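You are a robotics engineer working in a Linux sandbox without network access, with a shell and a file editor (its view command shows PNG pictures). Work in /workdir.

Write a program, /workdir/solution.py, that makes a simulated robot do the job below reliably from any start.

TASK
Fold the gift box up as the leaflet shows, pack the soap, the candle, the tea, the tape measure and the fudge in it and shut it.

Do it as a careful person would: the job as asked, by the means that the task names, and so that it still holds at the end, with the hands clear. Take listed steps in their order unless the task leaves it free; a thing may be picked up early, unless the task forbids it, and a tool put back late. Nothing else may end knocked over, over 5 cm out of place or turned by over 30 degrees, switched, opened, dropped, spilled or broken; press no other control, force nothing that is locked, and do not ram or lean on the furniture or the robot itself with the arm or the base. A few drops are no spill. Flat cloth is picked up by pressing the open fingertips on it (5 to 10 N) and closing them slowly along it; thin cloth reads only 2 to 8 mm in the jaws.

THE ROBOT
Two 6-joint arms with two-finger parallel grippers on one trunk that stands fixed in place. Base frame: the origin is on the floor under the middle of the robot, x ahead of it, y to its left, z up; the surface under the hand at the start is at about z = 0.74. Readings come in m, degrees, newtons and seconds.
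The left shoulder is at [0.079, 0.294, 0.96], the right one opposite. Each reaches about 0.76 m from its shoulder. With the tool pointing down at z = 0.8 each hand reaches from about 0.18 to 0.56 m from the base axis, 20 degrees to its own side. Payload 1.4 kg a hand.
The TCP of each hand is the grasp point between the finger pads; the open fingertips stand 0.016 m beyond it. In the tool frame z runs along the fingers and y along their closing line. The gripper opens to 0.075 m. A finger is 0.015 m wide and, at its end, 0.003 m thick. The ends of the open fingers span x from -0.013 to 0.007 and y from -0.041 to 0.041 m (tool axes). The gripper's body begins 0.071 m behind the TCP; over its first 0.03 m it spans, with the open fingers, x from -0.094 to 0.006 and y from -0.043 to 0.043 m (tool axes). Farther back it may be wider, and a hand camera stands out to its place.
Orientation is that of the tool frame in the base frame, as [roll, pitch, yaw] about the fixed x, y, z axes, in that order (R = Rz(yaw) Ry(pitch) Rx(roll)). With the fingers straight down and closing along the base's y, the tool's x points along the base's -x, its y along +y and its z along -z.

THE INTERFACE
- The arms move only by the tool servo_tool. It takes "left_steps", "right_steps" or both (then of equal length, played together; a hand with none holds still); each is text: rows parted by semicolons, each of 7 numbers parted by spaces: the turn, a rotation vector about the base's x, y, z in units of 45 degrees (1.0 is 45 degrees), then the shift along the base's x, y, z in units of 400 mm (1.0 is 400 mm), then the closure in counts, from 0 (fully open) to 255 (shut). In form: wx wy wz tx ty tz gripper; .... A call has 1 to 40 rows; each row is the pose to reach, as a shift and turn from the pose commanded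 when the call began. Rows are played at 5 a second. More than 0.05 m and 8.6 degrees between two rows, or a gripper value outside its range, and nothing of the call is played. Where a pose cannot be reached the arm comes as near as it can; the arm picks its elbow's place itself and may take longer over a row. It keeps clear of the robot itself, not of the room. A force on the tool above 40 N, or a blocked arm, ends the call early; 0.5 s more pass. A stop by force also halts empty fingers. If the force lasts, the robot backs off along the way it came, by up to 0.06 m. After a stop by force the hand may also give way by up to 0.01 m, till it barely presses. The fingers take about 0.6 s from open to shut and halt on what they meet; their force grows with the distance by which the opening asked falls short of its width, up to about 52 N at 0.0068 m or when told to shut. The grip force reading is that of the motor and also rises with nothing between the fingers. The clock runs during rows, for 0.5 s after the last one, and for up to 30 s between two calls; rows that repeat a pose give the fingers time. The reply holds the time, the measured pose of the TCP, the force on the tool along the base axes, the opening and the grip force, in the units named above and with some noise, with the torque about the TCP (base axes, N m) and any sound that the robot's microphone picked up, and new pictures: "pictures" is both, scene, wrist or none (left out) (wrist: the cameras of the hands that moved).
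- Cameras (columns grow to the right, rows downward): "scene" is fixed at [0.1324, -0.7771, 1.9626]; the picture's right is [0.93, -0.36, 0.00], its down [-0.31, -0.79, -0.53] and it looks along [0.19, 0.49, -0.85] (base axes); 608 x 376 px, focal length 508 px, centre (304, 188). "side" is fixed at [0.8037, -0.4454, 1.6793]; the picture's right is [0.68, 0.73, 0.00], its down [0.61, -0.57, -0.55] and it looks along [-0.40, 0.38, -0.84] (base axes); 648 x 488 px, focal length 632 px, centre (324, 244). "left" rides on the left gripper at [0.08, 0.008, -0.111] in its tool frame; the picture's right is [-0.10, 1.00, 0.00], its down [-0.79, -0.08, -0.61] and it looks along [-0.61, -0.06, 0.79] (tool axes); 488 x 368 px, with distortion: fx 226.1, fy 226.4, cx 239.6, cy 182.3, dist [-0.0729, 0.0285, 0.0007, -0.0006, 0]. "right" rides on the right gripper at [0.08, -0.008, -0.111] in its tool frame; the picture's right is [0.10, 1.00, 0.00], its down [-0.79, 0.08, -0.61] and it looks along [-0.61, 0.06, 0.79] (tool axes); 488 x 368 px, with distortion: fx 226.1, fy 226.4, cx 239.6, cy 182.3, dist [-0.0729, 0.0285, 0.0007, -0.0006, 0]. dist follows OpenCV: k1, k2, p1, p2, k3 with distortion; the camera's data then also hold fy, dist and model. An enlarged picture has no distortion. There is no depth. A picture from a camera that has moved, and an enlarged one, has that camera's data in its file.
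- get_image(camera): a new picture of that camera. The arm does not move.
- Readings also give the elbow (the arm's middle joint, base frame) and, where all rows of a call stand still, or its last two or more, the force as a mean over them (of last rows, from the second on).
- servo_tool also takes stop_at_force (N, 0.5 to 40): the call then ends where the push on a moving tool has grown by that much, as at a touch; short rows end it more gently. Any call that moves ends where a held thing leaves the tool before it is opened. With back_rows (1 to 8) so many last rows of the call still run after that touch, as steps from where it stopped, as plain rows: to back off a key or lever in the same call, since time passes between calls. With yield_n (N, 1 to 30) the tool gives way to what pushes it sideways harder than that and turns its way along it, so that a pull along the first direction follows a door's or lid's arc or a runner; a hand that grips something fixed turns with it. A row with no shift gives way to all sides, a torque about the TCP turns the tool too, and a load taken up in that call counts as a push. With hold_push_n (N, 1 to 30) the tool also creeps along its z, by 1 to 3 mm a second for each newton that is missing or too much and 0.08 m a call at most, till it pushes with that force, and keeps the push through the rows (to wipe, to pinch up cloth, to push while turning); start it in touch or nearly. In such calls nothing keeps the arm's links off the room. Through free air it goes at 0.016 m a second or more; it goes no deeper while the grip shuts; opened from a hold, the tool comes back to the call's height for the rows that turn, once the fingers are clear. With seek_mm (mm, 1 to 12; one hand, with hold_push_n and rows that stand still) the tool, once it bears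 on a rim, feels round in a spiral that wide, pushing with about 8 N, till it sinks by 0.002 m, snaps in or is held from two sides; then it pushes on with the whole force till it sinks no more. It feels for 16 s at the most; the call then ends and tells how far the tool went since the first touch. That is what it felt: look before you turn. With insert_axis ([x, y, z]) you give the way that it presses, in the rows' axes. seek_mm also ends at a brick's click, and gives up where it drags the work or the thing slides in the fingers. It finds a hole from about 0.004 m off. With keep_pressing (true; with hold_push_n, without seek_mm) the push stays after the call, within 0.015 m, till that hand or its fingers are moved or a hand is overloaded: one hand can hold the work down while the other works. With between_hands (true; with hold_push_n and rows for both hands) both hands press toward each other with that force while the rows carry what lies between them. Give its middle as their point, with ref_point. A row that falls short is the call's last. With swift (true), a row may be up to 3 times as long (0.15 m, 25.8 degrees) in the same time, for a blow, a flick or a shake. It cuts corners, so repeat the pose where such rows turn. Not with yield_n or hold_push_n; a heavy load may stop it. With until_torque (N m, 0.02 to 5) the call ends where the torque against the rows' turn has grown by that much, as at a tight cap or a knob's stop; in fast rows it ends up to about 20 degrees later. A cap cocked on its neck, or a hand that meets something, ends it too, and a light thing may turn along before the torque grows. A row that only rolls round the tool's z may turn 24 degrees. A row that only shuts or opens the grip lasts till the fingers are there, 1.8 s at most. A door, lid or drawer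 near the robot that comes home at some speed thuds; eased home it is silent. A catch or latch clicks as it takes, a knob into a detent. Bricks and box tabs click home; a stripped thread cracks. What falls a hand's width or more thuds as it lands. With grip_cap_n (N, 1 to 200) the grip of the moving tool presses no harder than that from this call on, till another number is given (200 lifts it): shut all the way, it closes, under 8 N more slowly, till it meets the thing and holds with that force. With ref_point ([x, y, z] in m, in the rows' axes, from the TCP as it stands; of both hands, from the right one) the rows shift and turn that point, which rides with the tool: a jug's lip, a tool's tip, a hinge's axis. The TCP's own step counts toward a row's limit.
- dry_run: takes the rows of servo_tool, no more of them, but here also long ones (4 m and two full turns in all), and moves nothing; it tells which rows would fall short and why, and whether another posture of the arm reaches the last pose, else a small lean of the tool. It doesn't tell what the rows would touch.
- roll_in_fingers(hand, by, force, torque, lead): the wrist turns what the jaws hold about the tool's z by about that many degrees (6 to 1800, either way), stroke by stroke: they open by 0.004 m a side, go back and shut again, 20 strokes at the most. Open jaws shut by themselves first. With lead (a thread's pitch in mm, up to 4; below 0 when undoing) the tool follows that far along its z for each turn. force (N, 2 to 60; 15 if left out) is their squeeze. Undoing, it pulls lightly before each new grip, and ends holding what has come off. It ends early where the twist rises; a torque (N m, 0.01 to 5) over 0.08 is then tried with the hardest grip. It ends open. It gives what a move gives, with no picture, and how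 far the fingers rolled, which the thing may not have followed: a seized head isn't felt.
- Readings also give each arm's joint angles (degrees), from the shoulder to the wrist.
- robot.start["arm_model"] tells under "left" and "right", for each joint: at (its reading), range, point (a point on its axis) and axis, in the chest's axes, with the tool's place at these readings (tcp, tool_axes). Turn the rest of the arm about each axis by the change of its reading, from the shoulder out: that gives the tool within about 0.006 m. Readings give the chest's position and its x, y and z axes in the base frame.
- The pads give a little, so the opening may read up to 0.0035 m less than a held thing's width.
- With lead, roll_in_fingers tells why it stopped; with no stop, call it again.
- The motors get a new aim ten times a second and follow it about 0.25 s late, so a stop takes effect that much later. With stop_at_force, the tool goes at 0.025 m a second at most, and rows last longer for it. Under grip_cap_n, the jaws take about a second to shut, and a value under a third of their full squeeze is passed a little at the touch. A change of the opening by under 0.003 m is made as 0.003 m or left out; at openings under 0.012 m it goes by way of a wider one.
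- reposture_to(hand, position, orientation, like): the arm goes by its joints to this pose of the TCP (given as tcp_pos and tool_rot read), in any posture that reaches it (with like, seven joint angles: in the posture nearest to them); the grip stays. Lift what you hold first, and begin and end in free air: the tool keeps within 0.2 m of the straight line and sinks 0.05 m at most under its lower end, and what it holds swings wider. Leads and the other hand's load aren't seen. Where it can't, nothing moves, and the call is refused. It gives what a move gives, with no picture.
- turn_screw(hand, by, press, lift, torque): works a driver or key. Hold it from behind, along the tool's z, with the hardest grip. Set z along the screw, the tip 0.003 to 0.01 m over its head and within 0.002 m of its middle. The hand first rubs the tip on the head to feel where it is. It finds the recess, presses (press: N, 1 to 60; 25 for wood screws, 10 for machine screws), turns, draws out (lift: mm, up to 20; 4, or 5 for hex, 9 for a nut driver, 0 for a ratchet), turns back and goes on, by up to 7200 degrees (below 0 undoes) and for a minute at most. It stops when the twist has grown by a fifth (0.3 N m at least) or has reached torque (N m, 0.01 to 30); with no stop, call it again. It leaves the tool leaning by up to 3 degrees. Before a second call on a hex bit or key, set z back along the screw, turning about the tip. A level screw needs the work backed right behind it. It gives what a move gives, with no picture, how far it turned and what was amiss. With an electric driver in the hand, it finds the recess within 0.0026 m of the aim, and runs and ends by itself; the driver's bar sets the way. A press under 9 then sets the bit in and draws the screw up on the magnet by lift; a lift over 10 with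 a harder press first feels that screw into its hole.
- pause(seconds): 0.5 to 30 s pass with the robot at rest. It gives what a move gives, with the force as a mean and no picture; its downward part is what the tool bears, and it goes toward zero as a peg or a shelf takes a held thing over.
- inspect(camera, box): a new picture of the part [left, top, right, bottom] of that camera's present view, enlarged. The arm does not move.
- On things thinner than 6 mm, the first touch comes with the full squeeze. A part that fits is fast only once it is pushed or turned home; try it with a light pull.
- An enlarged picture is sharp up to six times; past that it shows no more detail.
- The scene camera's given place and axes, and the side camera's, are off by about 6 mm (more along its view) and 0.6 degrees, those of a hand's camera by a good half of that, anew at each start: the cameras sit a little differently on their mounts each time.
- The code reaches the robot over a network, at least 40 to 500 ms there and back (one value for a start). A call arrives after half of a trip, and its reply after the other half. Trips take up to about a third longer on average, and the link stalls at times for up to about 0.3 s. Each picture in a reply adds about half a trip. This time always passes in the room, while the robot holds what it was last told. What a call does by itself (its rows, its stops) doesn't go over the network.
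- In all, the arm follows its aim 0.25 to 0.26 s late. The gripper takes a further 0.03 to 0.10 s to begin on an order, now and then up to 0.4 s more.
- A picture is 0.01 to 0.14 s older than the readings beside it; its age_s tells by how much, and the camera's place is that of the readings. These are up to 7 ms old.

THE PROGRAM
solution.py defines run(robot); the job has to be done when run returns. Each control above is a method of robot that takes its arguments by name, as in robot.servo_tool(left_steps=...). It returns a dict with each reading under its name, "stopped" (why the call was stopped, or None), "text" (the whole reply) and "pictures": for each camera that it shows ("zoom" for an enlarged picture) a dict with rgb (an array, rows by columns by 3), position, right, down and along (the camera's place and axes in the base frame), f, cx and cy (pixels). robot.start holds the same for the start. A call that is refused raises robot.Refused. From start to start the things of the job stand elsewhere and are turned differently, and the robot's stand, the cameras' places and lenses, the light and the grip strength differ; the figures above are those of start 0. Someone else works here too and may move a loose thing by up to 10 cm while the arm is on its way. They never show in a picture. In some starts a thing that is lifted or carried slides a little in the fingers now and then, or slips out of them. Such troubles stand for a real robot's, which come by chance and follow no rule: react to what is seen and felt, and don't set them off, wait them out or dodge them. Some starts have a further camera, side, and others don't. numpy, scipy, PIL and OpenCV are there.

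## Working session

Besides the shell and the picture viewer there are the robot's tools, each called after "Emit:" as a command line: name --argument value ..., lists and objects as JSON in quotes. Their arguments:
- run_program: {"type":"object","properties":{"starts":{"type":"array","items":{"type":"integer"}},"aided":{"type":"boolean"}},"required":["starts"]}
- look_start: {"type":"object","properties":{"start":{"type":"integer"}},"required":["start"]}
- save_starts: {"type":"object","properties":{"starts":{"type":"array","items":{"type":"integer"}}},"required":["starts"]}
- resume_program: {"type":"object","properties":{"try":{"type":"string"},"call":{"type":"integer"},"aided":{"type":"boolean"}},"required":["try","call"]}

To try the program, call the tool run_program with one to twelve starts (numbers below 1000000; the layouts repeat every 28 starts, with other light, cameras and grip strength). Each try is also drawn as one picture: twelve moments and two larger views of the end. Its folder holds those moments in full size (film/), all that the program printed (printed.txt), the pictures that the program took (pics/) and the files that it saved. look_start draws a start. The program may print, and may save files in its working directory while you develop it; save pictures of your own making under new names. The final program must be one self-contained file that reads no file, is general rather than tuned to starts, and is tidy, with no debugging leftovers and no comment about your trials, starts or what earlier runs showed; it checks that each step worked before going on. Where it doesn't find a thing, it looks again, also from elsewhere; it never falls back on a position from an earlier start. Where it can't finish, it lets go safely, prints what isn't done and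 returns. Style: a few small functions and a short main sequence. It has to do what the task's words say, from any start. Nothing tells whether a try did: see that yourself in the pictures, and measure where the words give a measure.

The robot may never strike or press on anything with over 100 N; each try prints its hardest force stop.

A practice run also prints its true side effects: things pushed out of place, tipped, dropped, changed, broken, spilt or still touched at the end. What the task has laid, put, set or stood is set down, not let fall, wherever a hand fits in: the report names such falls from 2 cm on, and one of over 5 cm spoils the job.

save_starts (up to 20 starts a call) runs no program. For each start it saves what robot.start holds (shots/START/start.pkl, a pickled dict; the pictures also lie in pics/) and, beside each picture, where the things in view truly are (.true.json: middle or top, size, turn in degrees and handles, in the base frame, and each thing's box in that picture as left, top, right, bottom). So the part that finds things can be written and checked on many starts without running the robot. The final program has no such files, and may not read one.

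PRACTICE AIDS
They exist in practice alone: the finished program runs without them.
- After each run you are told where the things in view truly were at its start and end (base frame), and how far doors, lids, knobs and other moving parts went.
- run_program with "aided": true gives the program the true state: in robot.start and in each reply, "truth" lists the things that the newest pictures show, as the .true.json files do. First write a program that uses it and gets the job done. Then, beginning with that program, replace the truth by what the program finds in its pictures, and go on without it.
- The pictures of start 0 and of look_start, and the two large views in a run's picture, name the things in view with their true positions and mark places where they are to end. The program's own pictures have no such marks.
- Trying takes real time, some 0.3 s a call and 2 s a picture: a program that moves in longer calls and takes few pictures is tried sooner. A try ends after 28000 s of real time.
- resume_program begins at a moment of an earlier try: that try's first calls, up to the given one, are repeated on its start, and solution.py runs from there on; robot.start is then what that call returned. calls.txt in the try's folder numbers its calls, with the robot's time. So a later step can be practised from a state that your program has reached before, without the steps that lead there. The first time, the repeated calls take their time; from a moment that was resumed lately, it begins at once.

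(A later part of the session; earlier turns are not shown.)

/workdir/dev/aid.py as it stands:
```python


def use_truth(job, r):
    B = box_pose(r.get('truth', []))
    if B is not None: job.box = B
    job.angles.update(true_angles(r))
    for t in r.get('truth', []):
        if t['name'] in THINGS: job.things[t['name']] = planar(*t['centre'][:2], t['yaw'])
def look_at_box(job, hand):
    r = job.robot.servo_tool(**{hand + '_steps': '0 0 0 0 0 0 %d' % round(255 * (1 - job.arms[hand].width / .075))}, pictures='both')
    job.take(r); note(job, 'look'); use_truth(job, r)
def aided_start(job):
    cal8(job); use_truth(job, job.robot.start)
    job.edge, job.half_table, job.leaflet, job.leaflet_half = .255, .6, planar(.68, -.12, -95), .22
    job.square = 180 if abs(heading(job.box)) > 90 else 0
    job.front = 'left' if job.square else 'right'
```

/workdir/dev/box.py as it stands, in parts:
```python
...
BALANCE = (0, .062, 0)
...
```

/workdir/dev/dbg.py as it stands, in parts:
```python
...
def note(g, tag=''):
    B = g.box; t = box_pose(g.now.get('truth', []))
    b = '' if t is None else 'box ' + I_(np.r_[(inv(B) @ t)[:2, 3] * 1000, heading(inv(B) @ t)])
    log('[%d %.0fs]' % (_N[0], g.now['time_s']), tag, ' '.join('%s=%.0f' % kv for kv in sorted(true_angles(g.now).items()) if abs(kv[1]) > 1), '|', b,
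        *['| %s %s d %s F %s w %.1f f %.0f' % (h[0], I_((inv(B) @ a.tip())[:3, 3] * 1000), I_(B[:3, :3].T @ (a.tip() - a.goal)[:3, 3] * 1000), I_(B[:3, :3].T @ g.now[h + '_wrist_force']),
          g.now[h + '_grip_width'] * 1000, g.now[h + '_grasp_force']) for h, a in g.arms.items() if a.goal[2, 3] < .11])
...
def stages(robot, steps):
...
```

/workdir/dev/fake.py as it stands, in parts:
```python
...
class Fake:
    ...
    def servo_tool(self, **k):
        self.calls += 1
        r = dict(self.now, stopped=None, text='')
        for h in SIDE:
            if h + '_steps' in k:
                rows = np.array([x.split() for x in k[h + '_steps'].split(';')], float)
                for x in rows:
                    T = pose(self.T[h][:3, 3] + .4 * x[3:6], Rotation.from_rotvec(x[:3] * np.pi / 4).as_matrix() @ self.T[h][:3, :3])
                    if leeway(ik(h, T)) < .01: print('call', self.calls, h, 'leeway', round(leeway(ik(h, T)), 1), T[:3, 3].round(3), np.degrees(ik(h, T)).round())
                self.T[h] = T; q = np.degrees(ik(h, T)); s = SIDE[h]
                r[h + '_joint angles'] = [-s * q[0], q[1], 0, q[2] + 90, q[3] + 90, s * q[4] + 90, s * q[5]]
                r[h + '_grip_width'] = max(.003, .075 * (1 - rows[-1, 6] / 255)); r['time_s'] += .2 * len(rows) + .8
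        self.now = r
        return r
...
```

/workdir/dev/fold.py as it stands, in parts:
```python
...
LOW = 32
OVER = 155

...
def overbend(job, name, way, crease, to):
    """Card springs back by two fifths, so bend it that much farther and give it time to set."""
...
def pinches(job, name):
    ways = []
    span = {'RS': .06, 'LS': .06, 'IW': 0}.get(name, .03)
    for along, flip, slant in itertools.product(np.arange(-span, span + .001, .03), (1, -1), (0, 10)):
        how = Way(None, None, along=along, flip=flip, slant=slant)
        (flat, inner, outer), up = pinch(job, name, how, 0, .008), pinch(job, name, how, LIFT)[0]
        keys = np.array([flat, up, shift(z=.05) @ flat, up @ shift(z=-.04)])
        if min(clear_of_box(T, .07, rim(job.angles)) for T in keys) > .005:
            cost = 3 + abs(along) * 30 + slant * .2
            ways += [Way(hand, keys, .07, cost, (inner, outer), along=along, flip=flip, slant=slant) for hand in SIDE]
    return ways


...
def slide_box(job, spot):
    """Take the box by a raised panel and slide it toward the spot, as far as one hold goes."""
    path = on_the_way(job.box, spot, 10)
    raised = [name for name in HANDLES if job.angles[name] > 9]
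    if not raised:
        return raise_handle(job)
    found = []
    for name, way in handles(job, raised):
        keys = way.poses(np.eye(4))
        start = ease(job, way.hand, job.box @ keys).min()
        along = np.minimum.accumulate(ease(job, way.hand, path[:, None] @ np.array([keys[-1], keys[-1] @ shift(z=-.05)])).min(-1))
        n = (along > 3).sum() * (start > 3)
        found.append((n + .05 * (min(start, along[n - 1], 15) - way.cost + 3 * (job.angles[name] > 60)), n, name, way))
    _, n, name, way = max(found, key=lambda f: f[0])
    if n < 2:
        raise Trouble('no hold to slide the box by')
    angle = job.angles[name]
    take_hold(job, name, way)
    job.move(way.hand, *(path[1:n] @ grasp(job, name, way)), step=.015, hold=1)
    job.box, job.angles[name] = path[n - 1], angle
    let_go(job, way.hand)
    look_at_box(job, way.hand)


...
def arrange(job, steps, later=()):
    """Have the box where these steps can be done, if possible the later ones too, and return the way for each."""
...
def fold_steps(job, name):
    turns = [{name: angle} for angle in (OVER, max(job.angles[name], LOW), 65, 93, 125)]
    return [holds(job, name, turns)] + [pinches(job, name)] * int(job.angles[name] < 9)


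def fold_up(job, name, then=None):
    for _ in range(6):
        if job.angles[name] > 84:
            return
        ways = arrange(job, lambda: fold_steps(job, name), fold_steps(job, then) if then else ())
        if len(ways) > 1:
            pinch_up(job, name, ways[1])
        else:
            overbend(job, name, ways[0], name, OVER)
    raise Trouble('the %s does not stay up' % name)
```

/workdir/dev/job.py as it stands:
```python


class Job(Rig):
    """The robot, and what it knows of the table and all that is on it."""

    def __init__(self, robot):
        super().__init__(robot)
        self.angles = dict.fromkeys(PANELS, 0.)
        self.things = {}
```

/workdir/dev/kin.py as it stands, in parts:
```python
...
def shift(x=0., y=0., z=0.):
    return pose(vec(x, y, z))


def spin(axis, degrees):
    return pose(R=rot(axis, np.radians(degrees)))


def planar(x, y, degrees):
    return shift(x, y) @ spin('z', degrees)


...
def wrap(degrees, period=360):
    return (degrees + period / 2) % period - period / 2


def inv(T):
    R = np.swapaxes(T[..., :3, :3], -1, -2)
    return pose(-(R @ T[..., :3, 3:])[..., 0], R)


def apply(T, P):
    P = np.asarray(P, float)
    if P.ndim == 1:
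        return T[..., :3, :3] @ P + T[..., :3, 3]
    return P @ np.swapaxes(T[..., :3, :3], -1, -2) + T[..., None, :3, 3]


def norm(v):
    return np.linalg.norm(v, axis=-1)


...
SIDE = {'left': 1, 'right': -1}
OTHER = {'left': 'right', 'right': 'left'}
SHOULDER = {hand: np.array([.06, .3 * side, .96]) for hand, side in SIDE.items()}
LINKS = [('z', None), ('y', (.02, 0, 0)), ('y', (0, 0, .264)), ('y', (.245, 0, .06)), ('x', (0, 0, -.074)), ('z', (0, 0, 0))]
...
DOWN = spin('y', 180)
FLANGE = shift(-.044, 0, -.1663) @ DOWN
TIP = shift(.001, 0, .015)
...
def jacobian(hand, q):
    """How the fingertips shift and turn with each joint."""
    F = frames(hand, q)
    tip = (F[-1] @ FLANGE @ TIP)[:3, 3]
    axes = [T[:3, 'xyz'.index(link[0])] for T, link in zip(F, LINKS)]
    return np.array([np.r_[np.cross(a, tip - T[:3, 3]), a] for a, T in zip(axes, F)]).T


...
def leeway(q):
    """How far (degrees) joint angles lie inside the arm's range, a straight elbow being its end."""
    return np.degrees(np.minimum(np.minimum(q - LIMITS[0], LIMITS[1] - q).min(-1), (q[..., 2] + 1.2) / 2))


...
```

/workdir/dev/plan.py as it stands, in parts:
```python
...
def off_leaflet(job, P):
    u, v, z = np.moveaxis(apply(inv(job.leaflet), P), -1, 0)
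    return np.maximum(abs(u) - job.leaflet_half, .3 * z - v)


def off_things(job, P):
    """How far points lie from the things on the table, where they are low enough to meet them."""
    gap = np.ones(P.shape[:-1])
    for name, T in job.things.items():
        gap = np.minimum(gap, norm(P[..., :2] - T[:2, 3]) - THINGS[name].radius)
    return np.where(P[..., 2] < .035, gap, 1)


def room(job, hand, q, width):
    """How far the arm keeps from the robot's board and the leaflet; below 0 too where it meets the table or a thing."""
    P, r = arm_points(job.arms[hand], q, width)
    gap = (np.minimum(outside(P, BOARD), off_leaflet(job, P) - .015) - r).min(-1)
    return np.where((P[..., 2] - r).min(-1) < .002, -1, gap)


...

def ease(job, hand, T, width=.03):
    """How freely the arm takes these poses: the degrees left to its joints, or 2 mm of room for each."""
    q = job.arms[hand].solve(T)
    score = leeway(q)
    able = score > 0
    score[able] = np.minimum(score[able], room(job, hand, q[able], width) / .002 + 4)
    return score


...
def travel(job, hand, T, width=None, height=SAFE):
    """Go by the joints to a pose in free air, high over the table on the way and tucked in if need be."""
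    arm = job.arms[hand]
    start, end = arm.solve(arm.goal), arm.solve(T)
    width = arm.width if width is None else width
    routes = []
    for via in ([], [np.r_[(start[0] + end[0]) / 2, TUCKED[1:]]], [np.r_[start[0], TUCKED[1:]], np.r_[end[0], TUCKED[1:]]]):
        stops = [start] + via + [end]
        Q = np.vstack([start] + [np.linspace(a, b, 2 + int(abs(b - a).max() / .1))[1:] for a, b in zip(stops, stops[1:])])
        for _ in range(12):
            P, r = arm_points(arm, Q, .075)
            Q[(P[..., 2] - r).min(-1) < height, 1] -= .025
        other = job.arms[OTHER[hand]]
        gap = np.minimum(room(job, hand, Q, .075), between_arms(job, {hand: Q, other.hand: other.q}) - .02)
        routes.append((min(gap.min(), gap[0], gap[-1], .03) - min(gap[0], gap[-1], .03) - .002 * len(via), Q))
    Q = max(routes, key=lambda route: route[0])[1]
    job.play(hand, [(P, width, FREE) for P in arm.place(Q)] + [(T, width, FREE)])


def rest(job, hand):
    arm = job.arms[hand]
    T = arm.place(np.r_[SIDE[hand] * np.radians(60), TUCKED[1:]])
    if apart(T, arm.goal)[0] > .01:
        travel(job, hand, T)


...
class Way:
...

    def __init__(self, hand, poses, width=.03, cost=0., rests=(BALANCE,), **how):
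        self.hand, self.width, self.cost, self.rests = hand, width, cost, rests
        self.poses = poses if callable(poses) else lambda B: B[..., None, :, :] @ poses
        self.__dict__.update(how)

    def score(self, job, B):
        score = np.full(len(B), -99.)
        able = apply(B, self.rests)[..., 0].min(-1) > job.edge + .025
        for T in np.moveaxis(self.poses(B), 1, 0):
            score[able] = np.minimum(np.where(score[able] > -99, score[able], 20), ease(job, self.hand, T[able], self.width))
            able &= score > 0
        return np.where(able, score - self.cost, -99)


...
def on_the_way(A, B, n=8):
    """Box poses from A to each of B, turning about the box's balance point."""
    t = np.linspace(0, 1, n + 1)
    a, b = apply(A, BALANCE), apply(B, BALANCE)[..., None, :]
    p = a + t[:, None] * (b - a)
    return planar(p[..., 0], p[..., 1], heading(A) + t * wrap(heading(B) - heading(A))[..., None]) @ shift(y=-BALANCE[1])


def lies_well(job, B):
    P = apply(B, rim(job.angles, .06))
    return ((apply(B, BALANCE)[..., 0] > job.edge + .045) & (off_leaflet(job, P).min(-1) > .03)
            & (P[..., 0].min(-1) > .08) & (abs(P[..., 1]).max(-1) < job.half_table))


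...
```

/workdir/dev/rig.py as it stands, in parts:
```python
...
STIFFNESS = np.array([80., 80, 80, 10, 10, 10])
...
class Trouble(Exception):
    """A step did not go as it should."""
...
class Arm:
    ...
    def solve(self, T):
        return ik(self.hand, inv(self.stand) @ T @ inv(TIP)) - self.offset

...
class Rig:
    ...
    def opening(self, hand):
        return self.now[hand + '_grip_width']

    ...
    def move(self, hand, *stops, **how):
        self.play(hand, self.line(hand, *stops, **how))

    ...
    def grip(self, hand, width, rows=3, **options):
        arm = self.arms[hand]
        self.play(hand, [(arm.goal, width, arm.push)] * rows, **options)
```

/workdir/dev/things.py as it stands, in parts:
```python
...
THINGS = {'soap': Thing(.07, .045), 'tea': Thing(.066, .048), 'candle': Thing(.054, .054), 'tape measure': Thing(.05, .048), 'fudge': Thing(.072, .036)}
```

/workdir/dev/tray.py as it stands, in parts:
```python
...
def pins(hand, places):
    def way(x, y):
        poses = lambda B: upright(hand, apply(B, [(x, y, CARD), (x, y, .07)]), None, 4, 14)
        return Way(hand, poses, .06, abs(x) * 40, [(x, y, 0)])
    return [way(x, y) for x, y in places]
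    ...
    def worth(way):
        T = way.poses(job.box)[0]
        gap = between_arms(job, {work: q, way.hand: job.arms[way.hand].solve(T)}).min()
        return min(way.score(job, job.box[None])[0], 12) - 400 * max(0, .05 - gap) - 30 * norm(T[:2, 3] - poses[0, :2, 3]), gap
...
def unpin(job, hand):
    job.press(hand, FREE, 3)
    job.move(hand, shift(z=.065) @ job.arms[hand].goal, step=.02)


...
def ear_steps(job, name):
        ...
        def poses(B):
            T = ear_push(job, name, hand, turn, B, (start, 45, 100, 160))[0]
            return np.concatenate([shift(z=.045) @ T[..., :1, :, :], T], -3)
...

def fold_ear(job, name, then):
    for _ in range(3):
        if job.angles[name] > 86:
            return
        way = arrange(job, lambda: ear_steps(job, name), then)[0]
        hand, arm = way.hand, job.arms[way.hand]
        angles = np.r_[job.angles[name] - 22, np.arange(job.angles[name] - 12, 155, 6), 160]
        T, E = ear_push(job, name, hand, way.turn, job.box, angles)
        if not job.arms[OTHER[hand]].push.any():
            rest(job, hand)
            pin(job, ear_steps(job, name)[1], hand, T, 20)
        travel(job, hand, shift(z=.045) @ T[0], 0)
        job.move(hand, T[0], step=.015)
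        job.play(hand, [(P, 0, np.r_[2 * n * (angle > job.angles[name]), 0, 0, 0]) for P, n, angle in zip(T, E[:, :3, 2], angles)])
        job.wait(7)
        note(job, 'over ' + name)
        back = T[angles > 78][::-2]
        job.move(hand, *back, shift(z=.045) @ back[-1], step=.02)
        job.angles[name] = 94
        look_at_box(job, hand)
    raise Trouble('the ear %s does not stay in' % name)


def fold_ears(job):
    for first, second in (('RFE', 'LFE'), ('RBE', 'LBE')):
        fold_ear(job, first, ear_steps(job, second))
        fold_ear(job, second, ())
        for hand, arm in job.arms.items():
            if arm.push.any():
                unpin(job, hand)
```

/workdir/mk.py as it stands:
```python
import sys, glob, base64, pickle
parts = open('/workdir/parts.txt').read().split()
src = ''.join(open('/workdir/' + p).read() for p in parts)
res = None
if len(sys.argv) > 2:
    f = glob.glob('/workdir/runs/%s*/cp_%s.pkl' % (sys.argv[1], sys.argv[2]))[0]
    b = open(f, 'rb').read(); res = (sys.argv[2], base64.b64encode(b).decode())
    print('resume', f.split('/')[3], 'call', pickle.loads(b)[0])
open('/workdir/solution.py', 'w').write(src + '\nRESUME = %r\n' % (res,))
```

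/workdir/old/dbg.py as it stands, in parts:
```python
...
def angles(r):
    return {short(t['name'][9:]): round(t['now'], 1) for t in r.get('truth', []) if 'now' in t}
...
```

```bash
cd /workdir; python3 - <<'EOF'
s=open('/workdir/dev/fold.py').read()
s=s.replace("OVER = 155","OVER = {'RS': 149, 'LS': 149, 'RLW': 150, 'LLW': 150, 'LF': 156, 'IW': 155}")
s=s.replace("for angle in (OVER, max","for angle in (OVER[name], max").replace("overbend(job, name, ways[0], name, OVER)","overbend(job, name, ways[0], name, OVER[name])")
open('/workdir/dev/fold.py','w').write(s)
EOF
python3 mk.py; time python3 dev/fake.py 8; cut -c1-170 /tmp/fk/out.txt | tail -n +18
```

```text
ok 114
[46 115s] hold RS  |  | r 112,-64,26 d 1,-4,9 F -1,1,-1 w 3.0 f 0
[48 129s] over RS  |  | r 61,-60,10 d -1,-0,-7 F -1,1,-1 w 3.0 f 0
[51 136s] look  |  | r 87,-30,79 d -0,5,5 F -1,1,-1 w 27.9 f 0
CHECKPOINT RS 51
[55 143s] pressed  |  | r -107,35,-72 d 2,35,-73 F -1,1,-1 w 68.2 f 0
[56 145s] pinched  |  | r -102,18,-49 d 3,18,-51 F -1,1,-1 w 3.0 f 0
[57 150s] lifted  |  | r -64,29,-52 d 40,29,-70 F -1,1,-1 w 3.0 f 0
[60 154s] look  |  | r -79,-8,67 d 1,-8,17 F -1,1,-1 w 64.1 f 0
[64 165s] hold LS  |  | r -111,24,28 d 0,-6,11 F -1,1,-1 w 3.0 f 0
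[66 179s] over LS  |  | r -62,30,13 d -0,0,-4 F -1,1,-1 w 3.0 f 0
[69 185s] look  |  | r -85,61,76 d 2,6,2 F -1,1,-1 w 27.9 f 0
CHECKPOINT LS 69
[69 185s] pin at [(-0.03, 0.116, 0)]: [3.63  0.074]  |  | r -85,61,76 d 2,6,2 F -1,1,-1 w 27.9 f 0
[77 214s] over RFE  |  | l 73,-47,12 d 17,7,-16 F -1,0,-0 w 3.0 f 0 | r -24,149,-29 d 6,33,-32 F -1,1,-1 w 60.0 f 0
[79 217s] look  |  | l 41,-109,93 d -5,-3,21 F -1,0,-0 w 3.0 f 0 | r -24,149,-29 d 6,33,-32 F -1,1,-1 w 60.0 f 0
[79 217s] spot [ 0.425 -0.103] 140 score 14.0 (here -99.0)  |  | l 41,-109,93 d -5,-3,21 F -1,0,-0 w 3.0 f 0 | r -24,149,-29 d 6,33,-32 F -1,1,-1 w 60.0 f 0
[84 232s] hold RS  |  | l 92,-5,18 d 5,-5,-13 F -1,0,-0 w 3.0 f 0
[87 238s] look  |  | l 85,20,96 d -2,8,17 F -1,1,-0 w 27.9 f 0
[89 248s] pin at [(-0.03, 0.21, 0)]: [1.746 0.064]  | 
[97 280s] over LFE  |  | l -76,-43,26 d -9,7,-1 F -1,1,-0 w 3.0 f 0 | r -10,229,-19 d 20,19,-22 F -0,1,-1 w 60.0 f 0
[99 284s] look  |  | l -56,-120,94 d -8,-0,22 F -1,1,-0 w 3.0 f 0 | r -10,229,-19 d 20,19,-22 F -0,1,-1 w 60.0 f 0
[102 291s] pin at [(0.03, -0.17, 0)]: [2.867 0.066]  |  | l -56,-120,94 d -8,-0,22 F -1,1,-0 w 3.0 f 0
[110 321s] over RBE  |  | l 106,-153,-82 d 76,17,-85 F -1,1,-0 w 60.0 f 0 | r 56,53,25 d 8,-5,-3 F -0,1,-1 w 3.0 f 0
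[112 325s] look  |  | l 106,-153,-82 d 76,17,-85 F -1,1,-0 w 60.0 f 0 | r 41,108,82 d -6,-6,10 F -0,1,-1 w 3.0 f 0
[116 345s] over LBE  |  | l 106,-153,-82 d 76,17,-85 F -1,1,-0 w 60.0 f 0 | r -55,47,24 d -7,-11,-3 F -0,1,-1 w 3.0 f 0
[118 349s] look  |  | l 106,-153,-82 d 76,17,-85 F -1,1,-0 w 60.0 f 0 | r -55,112,84 d -8,-2,12 F -0,1,-1 w 3.0 f 0
CHECKPOINT ears 120
real	0m12.664s
user	0m12.513s
sys	0m0.332s
```

```bash
cd /workdir; cat > tmp/far.py <<'EOF'
import sys, glob, json, pickle
for f in ('kin','rig','box','things','plan','job'): exec(open(f'/workdir/dev/{f}.py').read())
sys.path.insert(0,'dev'); from fake import Fake
for n in range(28):
    f=Fake(n); job=Job(f); job.leaflet=planar(2,0,-90); job.leaflet_half=.2
    out=[]
    for t in f.start['truth']:
        if t['name'] in THINGS:
            p=np.array(t['centre'][:2]); h='left' if p[1]>0 else 'right'; r=norm(p-SHOULDER[h][:2])
            res=[]
            for skews,offs in (((0,),(0,)),((-25,0,25),(0,.015))):
                yaws={'candle':np.arange(0,360,15),'tape measure':np.arange(0,360,90)}.get(t['name'],(0,180))
                Y,S,K,O=np.meshgrid(yaws,np.arange(-10,56,5),skews,offs)
                T=planar(*p,t['yaw']+Y.ravel())@shift(-O.ravel(),0,.008)@spin('z',K.ravel())@spin('y',-S.ravel())@DOWN
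                e=ease(job,h,T,.075); res.append(e.max())
            if res[0]<5: out.append('%s r=%.2f %.0f %.0f'%(t['name'],r,*res))
    print(n,out, [k for k in THINGS if k not in [t['name'] for t in f.start['truth']]])
EOF
python3 tmp/far.py
```

```text
0 [] []
1 [] []
2 ['fudge r=0.66 -4 -4'] []
3 [] []
4 ['soap r=0.62 -4 -4'] []
5 ['tea r=0.71 -4 -4'] []
6 ['tea r=0.69 -4 -1'] []
7 [] []
8 [] []
9 [] []
10 ['fudge r=0.68 -1 13'] []
11 [] []
12 ['tea r=0.56 -4 20'] []
13 [] []
14 [] []
15 [] []
16 [] []
17 [] []
18 ['tea r=0.59 -4 17'] []
19 ['tea r=0.61 -4 22'] []
20 [] []
21 [] []
22 [] []
23 ['tea r=0.60 -4 10'] []
24 [] []
25 ['fudge r=0.65 -4 -4'] []
26 ['tea r=0.62 4 23'] []
27 [] []
```

```bash
cd /workdir; cat > dev/pack.py <<'EOF'


# ---------------------------------------------------------------- moving the things

LOW_HOLD = .007


def grips(name, slants, skews=(0,), shifts=(0,)):
    """Fingertip poses in a thing's frame, across its narrow side, and how much each is worth less."""
    turn, slant, skew, back = (a.ravel() for a in np.meshgrid(np.arange(0, 360, THINGS[name].alike), slants, skews, shifts))
    G = spin('z', turn) @ shift(-back, 0, LOW_HOLD + abs(slant) * 1e-4) @ spin('z', skew) @ spin('y', -slant) @ DOWN
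    return G, abs(slant) * .1 + abs(skew) * .2 + back * 200


def free_of_others(job, name, T, width):
    """Whether the fingers, open so wide, miss the other things."""
    P = apply(T, [(x, y * (width / 2 + .004), 0) for x in (-.015, .006) for y in (1, -1)])
    free = np.ones(T.shape[:-2], bool)
    for other, place in job.things.items():
        if other != name:
            free &= (abs(apply(inv(place), P)[..., :2]) > np.array([THINGS[other].length, THINGS[other].width]) / 2 + .002).any(-1).all(-1)
    return free


def plan_carry(job, name, places, worth, G, cost):
    """The best hand, grip and place to take a thing to, with its score."""
    found = []
    for hand in SIDE:
        T = job.things[name] @ G
        pick = np.minimum(ease(job, hand, T, .075), ease(job, hand, T @ shift(z=-.05), .075)) - 10 * ~free_of_others(job, name, T, .07)
        for k in np.flatnonzero(pick > 1):
            put = np.minimum(ease(job, hand, places @ G[k], .06), ease(job, hand, shift(z=.06) @ places @ G[k], .06))
            score = np.where(put > 3, np.minimum(np.minimum(put, pick[k]), 12) - cost[k] + worth, -99)
            found.append((score.max(), hand, G[k], places[score.argmax()]))
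    return max(found, key=lambda f: f[0], default=(-99, None, None, None))


def pick_up(job, name, hand, G):
    T = job.things[name] @ G
    job.move(hand, T @ shift(z=-.045), step=.02, width=.075)
    job.move(hand, T, step=.01, hold=1)
    job.grip(hand, 0, 7, grip_cap_n=THINGS[name].squeeze)
    note(job, 'picked ' + name)
    return job.opening(hand) > THINGS[name].width - .008


def parking(job, name):
    """Places at the table's ends, and what each is worth."""
    x, y, turn = (a.ravel() for a in np.meshgrid(job.edge + np.arange(.065, .34, .015), [.5, .53, .56], np.arange(-60, 300, 30)))
    y = y * np.sign(job.things[name][1, 3])
    P = planar(x, y, turn)
    free = off_leaflet(job, P[:, :3, 3]) > .1
    for other, place in job.things.items():
        if other != name and abs(place[1, 3]) > .4:
            free &= norm(P[:, :2, 3] - place[:2, 3]) > .095
    way = np.degrees(np.arctan2(abs(y) - .3, x - .06)) * np.sign(y)
    return P[free], (40 * (abs(y) - .53) - 30 * (x - job.edge) - .05 * abs(wrap(turn - way, 180)))[free]


def park(job, name):
    score, hand, G, place = plan_carry(job, name, *parking(job, name), *grips(name, (-10, 0, 10, 20, 30, 40, 48), (-25, 0, 25), (0, .012)))
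    if score < -50:
        raise Trouble('the %s is out of reach' % name)
    rest(job, OTHER[hand])
    travel(job, hand, job.things[name] @ G @ shift(z=-.08), .075)
    if pick_up(job, name, hand, G):
        job.move(hand, shift(z=.03) @ job.arms[hand].goal, step=.015)
        travel(job, hand, shift(z=.03) @ place @ G, height=.04)
        job.move(hand, shift(z=-.001) @ place @ G, step=.008, hold=1)
        job.things[name] = place
    job.grip(hand, .075, 3, grip_cap_n=200)
    job.move(hand, job.arms[hand].goal @ shift(z=-.06), step=.02)
    look_at_box(job, hand)


def clear_table(job):
    for _ in range(10):
        near = [name for name, T in job.things.items() if abs(T[1, 3]) < .485]
        if not near:
            return
        park(job, max(near, key=lambda name: abs(job.things[name][1, 3])))
EOF
cat > dev/things.py <<'EOF'


# ---------------------------------------------------------------- the things to pack


class Thing:
    def __init__(self, length, width, alike=180, squeeze=12):
        self.length, self.width, self.alike, self.squeeze = length, width, alike, squeeze
        self.radius = np.hypot(length, width) / 2


THINGS = {'soap': Thing(.07, .045), 'tea': Thing(.066, .048), 'candle': Thing(.054, .054, 15),
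          'tape measure': Thing(.05, .048, 90), 'fudge': Thing(.072, .036, squeeze=6)}
EOF
python3 - <<'EOF'
import re
def sub(f,a,b,n=1):
    s=open('/workdir/'+f).read(); assert a in s,(f,a); open('/workdir/'+f,'w').write(s.replace(a,b))
sub('dev/kin.py','''    tip = (F[-1] @ FLANGE @ TIP)[:3, 3]
    axes = [T[:3, 'xyz'.index(link[0])] for T, link in zip(F, LINKS)]
    return np.array([np.r_[np.cross(a, tip - T[:3, 3]), a] for a, T in zip(axes, F)]).T''',
'''    tip = (F[-1] @ FLANGE @ TIP)[..., :3, 3]
    axes = [T[..., :3, 'xyz'.index(link[0])] for T, link in zip(F, LINKS)]
    return np.stack([np.concatenate([np.cross(a, tip - T[..., :3, 3]), a], -1) for a, T in zip(axes, F)], -1)''')
sub('dev/plan.py','''def ease(job, hand, T, width=.03):
    """How freely the arm takes these poses: the degrees left to its joints, or 2 mm of room for each."""
    q = job.arms[hand].solve(T)
    score = leeway(q)
    able = score > 0
    score[able] = np.minimum(score[able], room(job, hand, q[able], width) / .002 + 4)
    return score''','''def ease(job, hand, T, width=.03, force=0):
    """How freely the arm takes these poses and presses down there: the degrees left to its joints, or 2 mm of room for each."""
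    q = job.arms[hand].solve(T)
    score = leeway(q)
    able = score > 0
    score[able] = np.minimum(score[able], room(job, hand, q[able], width) / .002 + 4)
    if force:
        J = jacobian(hand, q[able])[:, :3]
        give = -force * J[:, 2] / STIFFNESS
        lag = norm((J @ give[..., None])[..., 0])
        score[able] = np.minimum(score[able], np.minimum(leeway(q[able] + give) + 2, (.105 - lag) / .002))
    return score''')
sub('dev/plan.py','''rests=(BALANCE,), **how):
        self.hand, self.width, self.cost, self.rests = hand, width, cost, rests''','''rests=(BALANCE,), force=0, **how):
        self.hand, self.width, self.cost, self.rests, self.force = hand, width, cost, rests, force''')
sub('dev/plan.py','''        score = np.full(len(B), -99.)
        able = apply(B, self.rests)[..., 0].min(-1) > job.edge + .025
        for T in np.moveaxis(self.poses(B), 1, 0):
            score[able] = np.minimum(np.where(score[able] > -99, score[able], 20), ease(job, self.hand, T[able], self.width))''',
'''        score = np.full(len(B), 20.)
        able = apply(B, self.rests)[..., 0].min(-1) > job.edge + .025
        for k, T in enumerate(np.moveaxis(self.poses(B), 1, 0)):
            score[able] = np.minimum(score[able], ease(job, self.hand, T[able], self.width, self.force * (k == 0)))''')
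sub('dev/plan.py','''    return np.where((P[..., 2] - r).min(-1) < .002, -1, gap)''','''    return np.where(((P[..., 2] - r).min(-1) < .002) | (off_things(job, P[..., :-8, :]).min(-1) < 0), -1, gap)''')
sub('dev/plan.py','''            & (P[..., 0].min(-1) > .08)''','''            & (off_things(job, P * (1, 1, 0)).min(-1) > .015) & (P[..., 0].min(-1) > .08)''')
sub('dev/plan.py','''    arm = job.arms[hand]
    T = arm.place(np.r_''','''    arm = job.arms[hand]
    if arm.push.any():
        unpin(job, hand)
    T = arm.place(np.r_''')
sub('dev/fold.py','''(inner, outer), along''','''(inner, outer), 22, along''')
sub('dev/tray.py','''[(x, y, 0)])''','''[(x, y, 0)], 20)''')
sub('dev/tray.py','''def fold_ear(job, name, then):
    for _ in range(3):
        if job.angles[name] > 86:
            return
        way = arrange(job, lambda: ear_steps(job, name), then)[0]''','''def fold_ear(job, name, also=None):
    for _ in range(3):
        if job.angles[name] > 86:
            return
        way = arrange(job, lambda: ear_steps(job, name) + (ear_steps(job, also)[:1] if also else []))[0]''')
sub('dev/tray.py','''        fold_ear(job, first, ear_steps(job, second))
        fold_ear(job, second, ())''','''        fold_ear(job, first, second)
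        fold_ear(job, second)''')
sub('dev/fold.py','''    path = on_the_way(job.box, spot, 10)
''','''    path = on_the_way(job.box, spot, 10)
    for hand, arm in job.arms.items():
        if arm.push.any():
            rest(job, hand)
''')
EOF
echo dev/kin.py dev/rig.py dev/box.py dev/things.py dev/plan.py dev/fold.py dev/tray.py dev/pack.py dev/job.py dev/dbg.py dev/aid.py tmp/e.py > parts.txt
cat > tmp/e.py <<'EOF'
def run(robot):
    stages(robot, [('start', aided_start), ('clear', clear_table), ('RS', lambda j: fold_up(j, 'RS', 'LS')), ('LS', lambda j: fold_up(j, 'LS')), ('ears', fold_ears)])
EOF
sed -i 's/max(.003, .075 \* (1 - rows\[-1, 6\] \/ 255))/max(.05 if k.get("grip_cap_n", 99) < 25 else .003, .075 * (1 - rows[-1, 6] \/ 255))/' dev/fake.py
python3 mk.py; time python3 dev/fake.py 8; cut -c1-100 /tmp/fk/out.txt
```

```text
ok 167
CHECKPOINT start 0
[5 12s] picked tape measure  |  | r 127,371,-1 d 7,2,-8 F 0,1,-1 w 50.0 f 0
[11 23s] look  |  | r 22,572,84 d -0,9,18 F 0,1,-1 w 75.0 f 0
[16 36s] picked candle  |  | l -16,-262,-1 d 5,4,-8 F -0,1,-0 w 50.0 f 0
[22 48s] look  |  | l 30,-572,80 d -5,-4,14 F -0,1,-0 w 75.0 f 0
[26 56s] picked soap  |  | l 80,-255,1 d 6,3,-6 F -0,1,-0 w 50.0 f 0
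[32 67s] look  |  | l -71,-564,84 d -2,-9,18 F -0,1,-0 w 75.0 f 0
[36 77s] picked tea  |  | l -140,-226,-6 d 6,-2,-15 F -0,1,-0 w 50.0 f 0
[42 89s] look  |  | l -149,-537,75 d 6,-4,10 F -0,1,-0 w 75.0 f 0
CHECKPOINT clear 42
[42 89s] spot [ 0.439 -0.119] 120 score 11.1 (here -99.0)  |  | l -149,-537,75 d 6,-4,10 F -0,1,-0 w
[47 101s] pressed  |  | r 33,330,-61 d 33,-2,-62 F 0,1,-1 w 59.4 f 0
[48 103s] pinched  |  | r 19,328,-42 d 19,0,-43 F 0,1,-1 w 50.0 f 0
[49 108s] lifted  |  | r 15,289,-41 d 15,-39,-56 F 0,1,-1 w 3.0 f 0
[52 112s] look  |  | r -7,298,60 d -7,-6,13 F 0,1,-1 w 55.3 f 0
[56 123s] hold LF  |  | r -26,323,4 d 4,-8,-8 F 0,1,-1 w 3.0 f 0
[59 130s] look  |  | r -10,376,36 d -5,8,1 F -0,1,-1 w 27.9 f 0
[63 139s] hold LF  |  | r 4,326,10 d 4,-5,-2 F -0,1,-1 w 3.0 f 0
[66 145s] look  |  | r -5,381,39 d -5,8,0 F -0,1,-1 w 27.9 f 0
[70 153s] hold LF  |  | r -27,326,12 d 3,-5,-0 F -0,1,-1 w 3.0 f 0
[73 158s] look  |  | r -34,381,39 d -4,8,-0 F -1,1,-1 w 27.9 f 0
[77 169s] pressed  |  | r 118,39,-66 d 9,39,-68 F -1,1,-1 w 68.2 f 0
[78 171s] pinched  |  | r 109,38,-66 d 4,38,-68 F -1,1,-1 w 50.0 f 0
[79 176s] lifted  |  | r 69,16,-45 d -35,16,-63 F -1,1,-1 w 3.0 f 0
[82 180s] look  |  | r 73,-6,64 d -7,-6,14 F -1,1,-1 w 64.1 f 0
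[82 180s] spot [ 0.439 -0.119] 120 score 11.1 (here 2.5)  |  | r 73,-6,64 d -7,-6,14 F -1,1,-1 w 64.
[87 197s] hold RS  |  | l 108,-31,11 d -3,-1,-6 F -1,0,-0 w 3.0 f 0
[90 203s] look  |  | l 158,-27,47 d 4,3,3 F -1,0,-0 w 27.9 f 0
[95 220s] hold RS  |  | r 112,-64,26 d 1,-4,9 F -1,1,-1 w 3.0 f 0
[97 233s] over RS  |  | r 61,-60,10 d -1,-0,-7 F -1,1,-1 w 3.0 f 0
[100 240s] look  |  | r 87,-30,79 d -0,5,5 F -1,1,-1 w 27.9 f 0
CHECKPOINT RS 100
[104 247s] pressed  |  | r -107,61,-63 d 2,31,-64 F -1,1,-1 w 68.2 f 0
[105 249s] pinched  |  | r -102,46,-43 d 3,16,-45 F -1,1,-1 w 50.0 f 0
[106 254s] lifted  |  | r -66,57,-45 d 38,27,-63 F -1,1,-1 w 3.0 f 0
[109 258s] look  |  | r -79,22,66 d 1,-8,16 F -1,1,-1 w 64.1 f 0
[113 269s] hold LS  |  | r -111,24,28 d 0,-6,11 F -1,1,-1 w 3.0 f 0
[115 283s] over LS  |  | r -62,30,13 d -0,0,-4 F -1,1,-1 w 3.0 f 0
[118 289s] look  |  | r -85,61,76 d 2,6,2 F -1,1,-1 w 27.9 f 0
CHECKPOINT LS 118
[118 289s] spot [ 0.425 -0.103] 140 score 14.0 (here -99.0)  |  | r -85,61,76 d 2,6,2 F -1,1,-1 w 27
[124 309s] hold RS  |  | l 92,-5,18 d 5,-5,-13 F -1,0,-0 w 3.0 f 0
[127 315s] look  |  | l 85,20,96 d -2,8,17 F -1,1,-0 w 27.9 f 0
[129 325s] pin at [(0, 0.116, 0)]: [4.044 0.069]  | 
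[137 353s] over RFE  |  | l 77,-49,16 d 18,5,-11 F -1,1,-0 w 3.0 f 0 | r 16,146,-29 d 16,30,-32 F -0
[139 357s] look  |  | l 40,-103,91 d -6,-1,19 F -1,1,-0 w 3.0 f 0 | r 16,146,-29 d 16,30,-32 F -0,1,
[143 378s] over LFE  |  | l -76,-43,26 d -9,7,-1 F -1,1,-0 w 3.0 f 0 | r 16,146,-29 d 16,30,-32 F -0
[145 382s] look  |  | l -56,-120,94 d -8,-0,22 F -1,1,-0 w 3.0 f 0 | r 16,146,-29 d 16,30,-32 F -0,1
[147 385s] spot [ 0.406 -0.092] 160 score 14.0 (here 2.0)  |  | l -56,-120,94 d -8,-0,22 F -1,1,-0 w
[152 398s] hold RS  |  | l 94,3,16 d 7,3,-15 F -1,1,-0 w 3.0 f 0
[155 404s] look  |  | l 79,-0,99 d -8,-0,18 F -1,1,-0 w 27.9 f 0
[155 404s] pin at [(0.03, -0.17, 0)]: [2.867 0.056]  |  | l 79,-0,99 d -8,-0,18 F -1,1,-0 w 27.9 f 0
[163 433s] over RBE  |  | l 73,-175,-60 d 43,-5,-63 F -1,1,-0 w 60.0 f 0 | r 72,49,24 d 14,-5,-3 F -
[165 437s] look  |  | l 73,-175,-60 d 43,-5,-63 F -1,1,-0 w 60.0 f 0 | r 40,117,82 d -8,-2,10 F -0,1
[169 455s] over LBE  |  | l 73,-175,-60 d 43,-5,-63 F -1,1,-0 w 60.0 f 0 | r -58,46,24 d -10,-11,-3 
[171 459s] look  |  | l 73,-175,-60 d 43,-5,-63 F -1,1,-0 w 60.0 f 0 | r -56,115,85 d -8,1,13 F -0,1
CHECKPOINT ears 173
real	0m22.683s
user	0m22.031s
sys	0m0.494s
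```

Emit:
run_program --starts '[8]' --aided true

```text
start 8: the program ran to its end; ended at 270 s after 115 calls; force stops 0; side effects: none; picture: runs/028_start8/film.png
truly, at the start (base frame, m): gift box middle [0.424, 0.001, 0.741], turned -173.0 degrees; soap middle [0.319, 0.248, 0.75], turned 177.0 degrees; gift box inside top [0.424, -0.001, 0.743], turned -173.0 degrees; candle middle [0.412, 0.268, 0.75], turned 73.0 degrees; tea middle [0.542, 0.242, 0.75], turned -84.0 degrees; tape measure middle [0.35, -0.38, 0.749], turned 42.0 degrees; fudge middle [0.391, -0.501, 0.75], turned 57.0 degrees; gift box right lid wing middle [0.353, -0.241, 0.741], turned to 0.0 degrees (shut 90.0, open 0.0); gift box right back ear middle [0.329, -0.128, 0.741], turned to 0.0 degrees (shut 90.0, open 0.0); gift box lid middle [0.453, -0.224, 0.741], turned to 0.0 degrees (shut 90.0, open 0.0); gift box back wall middle [0.439, -0.114, 0.741], turned to -0.0 degrees (shut 90.0, open 0.0); gift box right side middle [0.313, -0.013, 0.741], turned to 0.0 degrees (shut 90.0, open 0.0); gift box lid flap middle [0.467, -0.33, 0.741], turned to 0.0 degrees (shut 90.0, open 0.0); gift box left lid wing middle [0.554, -0.214, 0.741], turned to 0.0 degrees (shut 90.0, open 0.0); gift box left back ear middle [0.549, -0.099, 0.741], turned to 0.0 degrees (shut 90.0, open 0.0); gift box left side middle [0.534, 0.016, 0.741], turned to 0.0 degrees (shut 90.0, open 0.0)
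truly, at the end (base frame, m): gift box middle [0.429, -0.02, 0.742], turned -173.0 degrees; soap middle [0.402, 0.567, 0.75], turned -150.0 degrees; gift box inside top [0.429, -0.022, 0.743], turned -173.0 degrees; candle middle [0.313, 0.562, 0.75], turned 29.0 degrees; tea middle [0.493, 0.563, 0.75], turned 31.0 degrees; tape measure middle [0.47, -0.558, 0.749], turned -31.0 degrees; fudge middle [0.391, -0.501, 0.75], turned 57.0 degrees; gift box front wall middle [0.415, 0.095, 0.742], turned to -0.1 degrees (shut 90.0, open 0.0); gift box wall top middle [0.412, 0.123, 0.741], turned to 0.1 degrees (shut 90.0, open 0.0); gift box inner wall middle [0.409, 0.149, 0.748], turned to 16.3 degrees (shut 90.0, open 0.0); gift box right front ear middle [0.305, 0.083, 0.742], turned to 0.0 degrees (shut 90.0, open 0.0); gift box left front ear middle [0.525, 0.109, 0.742], turned to 0.0 degrees (shut 90.0, open 0.0); gift box right side middle [0.318, -0.033, 0.742], turned to 0.0 degrees (shut 90.0, open 0.0); gift box left side middle [0.539, -0.007, 0.742], turned to 0.1 degrees (shut 90.0, open 0.0); gift box back wall middle [0.442, -0.136, 0.741], turned to 0.0 degrees (shut 90.0, open 0.0); gift box right back ear middle [0.332, -0.148, 0.742], turned to 0.1 degrees (shut 90.0, open 0.0)
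truly, parts that move: gift box right lid wing turns from 90 (shut) to 0 (open) degrees: 0 at the start, 0 to 0.3 on the way, 0.3 at the end; gift box right back ear turns from 90 (shut) to 0 (open) degrees: 0 at the start, 0 to 0.2 on the way, 0.1 at the end; gift box lid turns from 90 (shut) to 0 (open) degrees: 0 at the start, 0 to 0.1 on the way, 0 at the end; gift box back wall turns from 90 (shut) to 0 (open) degrees: -0 at the start, -0.1 to -0 on the way, 0 at the end; gift box right side turns from 90 (shut) to 0 (open) degrees: 0 at the start, 0 to 0 on the way, 0 at the end; gift box lid flap turns from 90 (shut) to 0 (open) degrees: 0 at the start, -0.3 to 0.5 on the way, 0.4 at the end; gift box left lid wing turns from 90 (shut) to 0 (open) degrees: 0 at the start, 0 to 0.3 on the way, 0.3 at the end; gift box left back ear turns from 90 (shut) to 0 (open) degrees: 0 at the start, 0 to 0 on the way, 0 at the end
```

```bash
cd /workdir; cat $(ls -d runs/*|tail -1)/out.txt
```

```text
CHECKPOINT start 0
[5 16s] picked tape measure  | box 0,0,-0 | r 123,372,5 d 3,3,-2 F -0,1,-0 w 0.3 f 0
[8 20s] look  | box 0,0,-0 | r 122,373,67 d 3,4,0 F -0,-1,-1 w 74.9 f 0
[12 28s] picked tape measure  | box 0,0,-0 | r 168,432,4 d 4,3,-3 F -1,-1,5 w 47.7 f 14
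[18 39s] look  | box 0,0,-0 | r 25,565,67 d 2,3,1 F 0,-1,-1 w 74.6 f 0
[23 58s] picked candle  | box 0,0,-0 | l -20,-262,5 d 0,4,-2 F -0,-1,3 w 52.8 f 9
[29 69s] look  | box 0,0,-0 | l 36,-568,69 d 1,-1,3 F 1,-1,-1 w 74.6 f 0
[33 80s] picked soap  | box 0,0,-0 | l 75,-257,3 d 1,1,-4 F 1,-1,3 w 44.8 f 15
[39 90s] look  | box 0,0,-0 | l -51,-560,67 d 3,-4,1 F 0,0,-2 w 74.9 f 0
[43 103s] picked tea  | box 0,0,-0 | l -146,-224,2 d 0,1,-6 F 0,-1,3 w 47.0 f 12
[49 116s] look  | box 0,0,-0 | l -132,-543,68 d 2,-1,2 F 1,0,-2 w 74.9 f 0
CHECKPOINT clear 49
[49 116s] spot [ 0.439 -0.119] 120 score 11.1 (here -99.0)  | box 0,0,-0 | l -132,-543,68 d 2,-1,2 F 1,0,-2 w 74.9 f 0
[54 132s] pressed  | box 0,0,-0 | r 3,327,-3 d 3,-5,-5 F -2,-4,25 w 59.2 f 0
[55 134s] pinched  | box 0,0,1 | r 1,332,-2 d 1,4,-4 F -2,-0,17 w 41.3 f 6
[56 139s] lifted  | box -0,5,-0 | r 0,313,-1 d 0,-15,-16 F 1,1,12 w 0.3 f 0
[59 143s] look  | box -1,3,-0 | r 1,304,48 d 1,-0,1 F -0,-0,-2 w 55.0 f 0
[63 152s] pressed  | box 0,0,-0 | r 1,332,-5 d 1,1,-7 F -0,-3,24 w 58.9 f 0
[64 154s] pinched  | box 0,2,-0 | r 0,331,-4 d 0,3,-6 F -3,3,18 w 53.8 f 16
[65 159s] lifted  | box -0,6,-0 | r -1,311,-1 d -1,-17,-17 F 1,2,12 w 0.0 f 32
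[68 162s] look  | box -1,4,-0 | r -1,305,47 d -1,0,-1 F -1,0,-2 w 55.4 f 0
[72 171s] pressed  | box 0,0,-0 | r 1,335,-5 d 1,3,-7 F -3,-1,24 w 58.9 f 0
[73 173s] pinched  | box 0,3,-0 | r -0,333,-4 d -0,5,-5 F -2,3,19 w 51.5 f 16
[74 178s] lifted  | box -0,5,-0 | r -2,314,-2 d -2,-14,-17 F 1,2,12 w 0.0 f 41
[77 182s] look  | box 0,4,-0 | r 1,304,47 d 1,-0,-0 F -0,-1,-1 w 55.4 f 0
[81 191s] pressed  | box 0,0,-0 | r 2,332,-5 d 2,0,-7 F -3,-1,24 w 59.2 f 0
[82 193s] pinched  | box -1,2,-0 | r 1,331,-4 d 1,3,-5 F -1,2,17 w 53.4 f 17
[83 198s] lifted  | box -1,3,-0 | r -1,309,-2 d -1,-19,-17 F 1,1,12 w 0.0 f 13
[86 202s] look  | box -1,3,-0 | r -0,304,49 d -0,-0,2 F 1,-0,-2 w 55.0 f 0
[90 211s] pressed  | box 0,0,-0 | r 1,333,-4 d 1,2,-6 F -2,-2,24 w 59.2 f 0
[91 212s] pinched  | box 0,3,-0 | r 1,332,-4 d 1,4,-5 F -2,2,18 w 52.8 f 16
[92 217s] lifted  | box -0,5,-0 | r -1,312,-2 d -1,-16,-17 F 1,2,11 w 0.0 f 0
[95 221s] look  | box -1,4,-0 | r 1,305,47 d 1,0,-1 F 0,-0,-1 w 54.7 f 0
[99 230s] pressed  | box 0,0,-0 | r 2,335,-5 d 2,3,-6 F -1,-1,23 w 59.5 f 0
[100 232s] pinched  | box 0,3,-0 | r 2,332,-4 d 2,5,-6 F -4,3,18 w 51.2 f 16
[101 237s] lifted  | box -0,5,-0 | r 0,313,-1 d 0,-15,-17 F -0,3,12 w 0.0 f 14
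[104 241s] look  | box -1,4,-0 | r 0,305,49 d 0,0,2 F 1,0,-1 w 55.0 f 0
[109 256s] pressed  | box 0,0,-0 | l 8,-171,-2 d 8,-1,-4 F 0,1,25 w 67.8 f 0
[110 258s] pinched  | box -0,-1,-0 | l 5,-168,-2 d 5,-2,-3 F 2,-1,24 w 61.1 f 16
[111 263s] lifted IW=35 WT=7 | box -0,-1,-0 | l 5,-163,15 d 5,2,-3 F 2,-4,17 w 43.2 f 16
[115 270s] look IW=16 | box -0,-1,-0 | l 9,-139,49 d 2,2,-1 F 2,-2,1 w 63.7 f 0
TROUBLE found no place for the box that suits the next step
[115 270s]  IW=16 | box 0,0,-0 | l 10,-138,49 d 2,2,-1 F 2,-2,1 w 63.7 f 0
```

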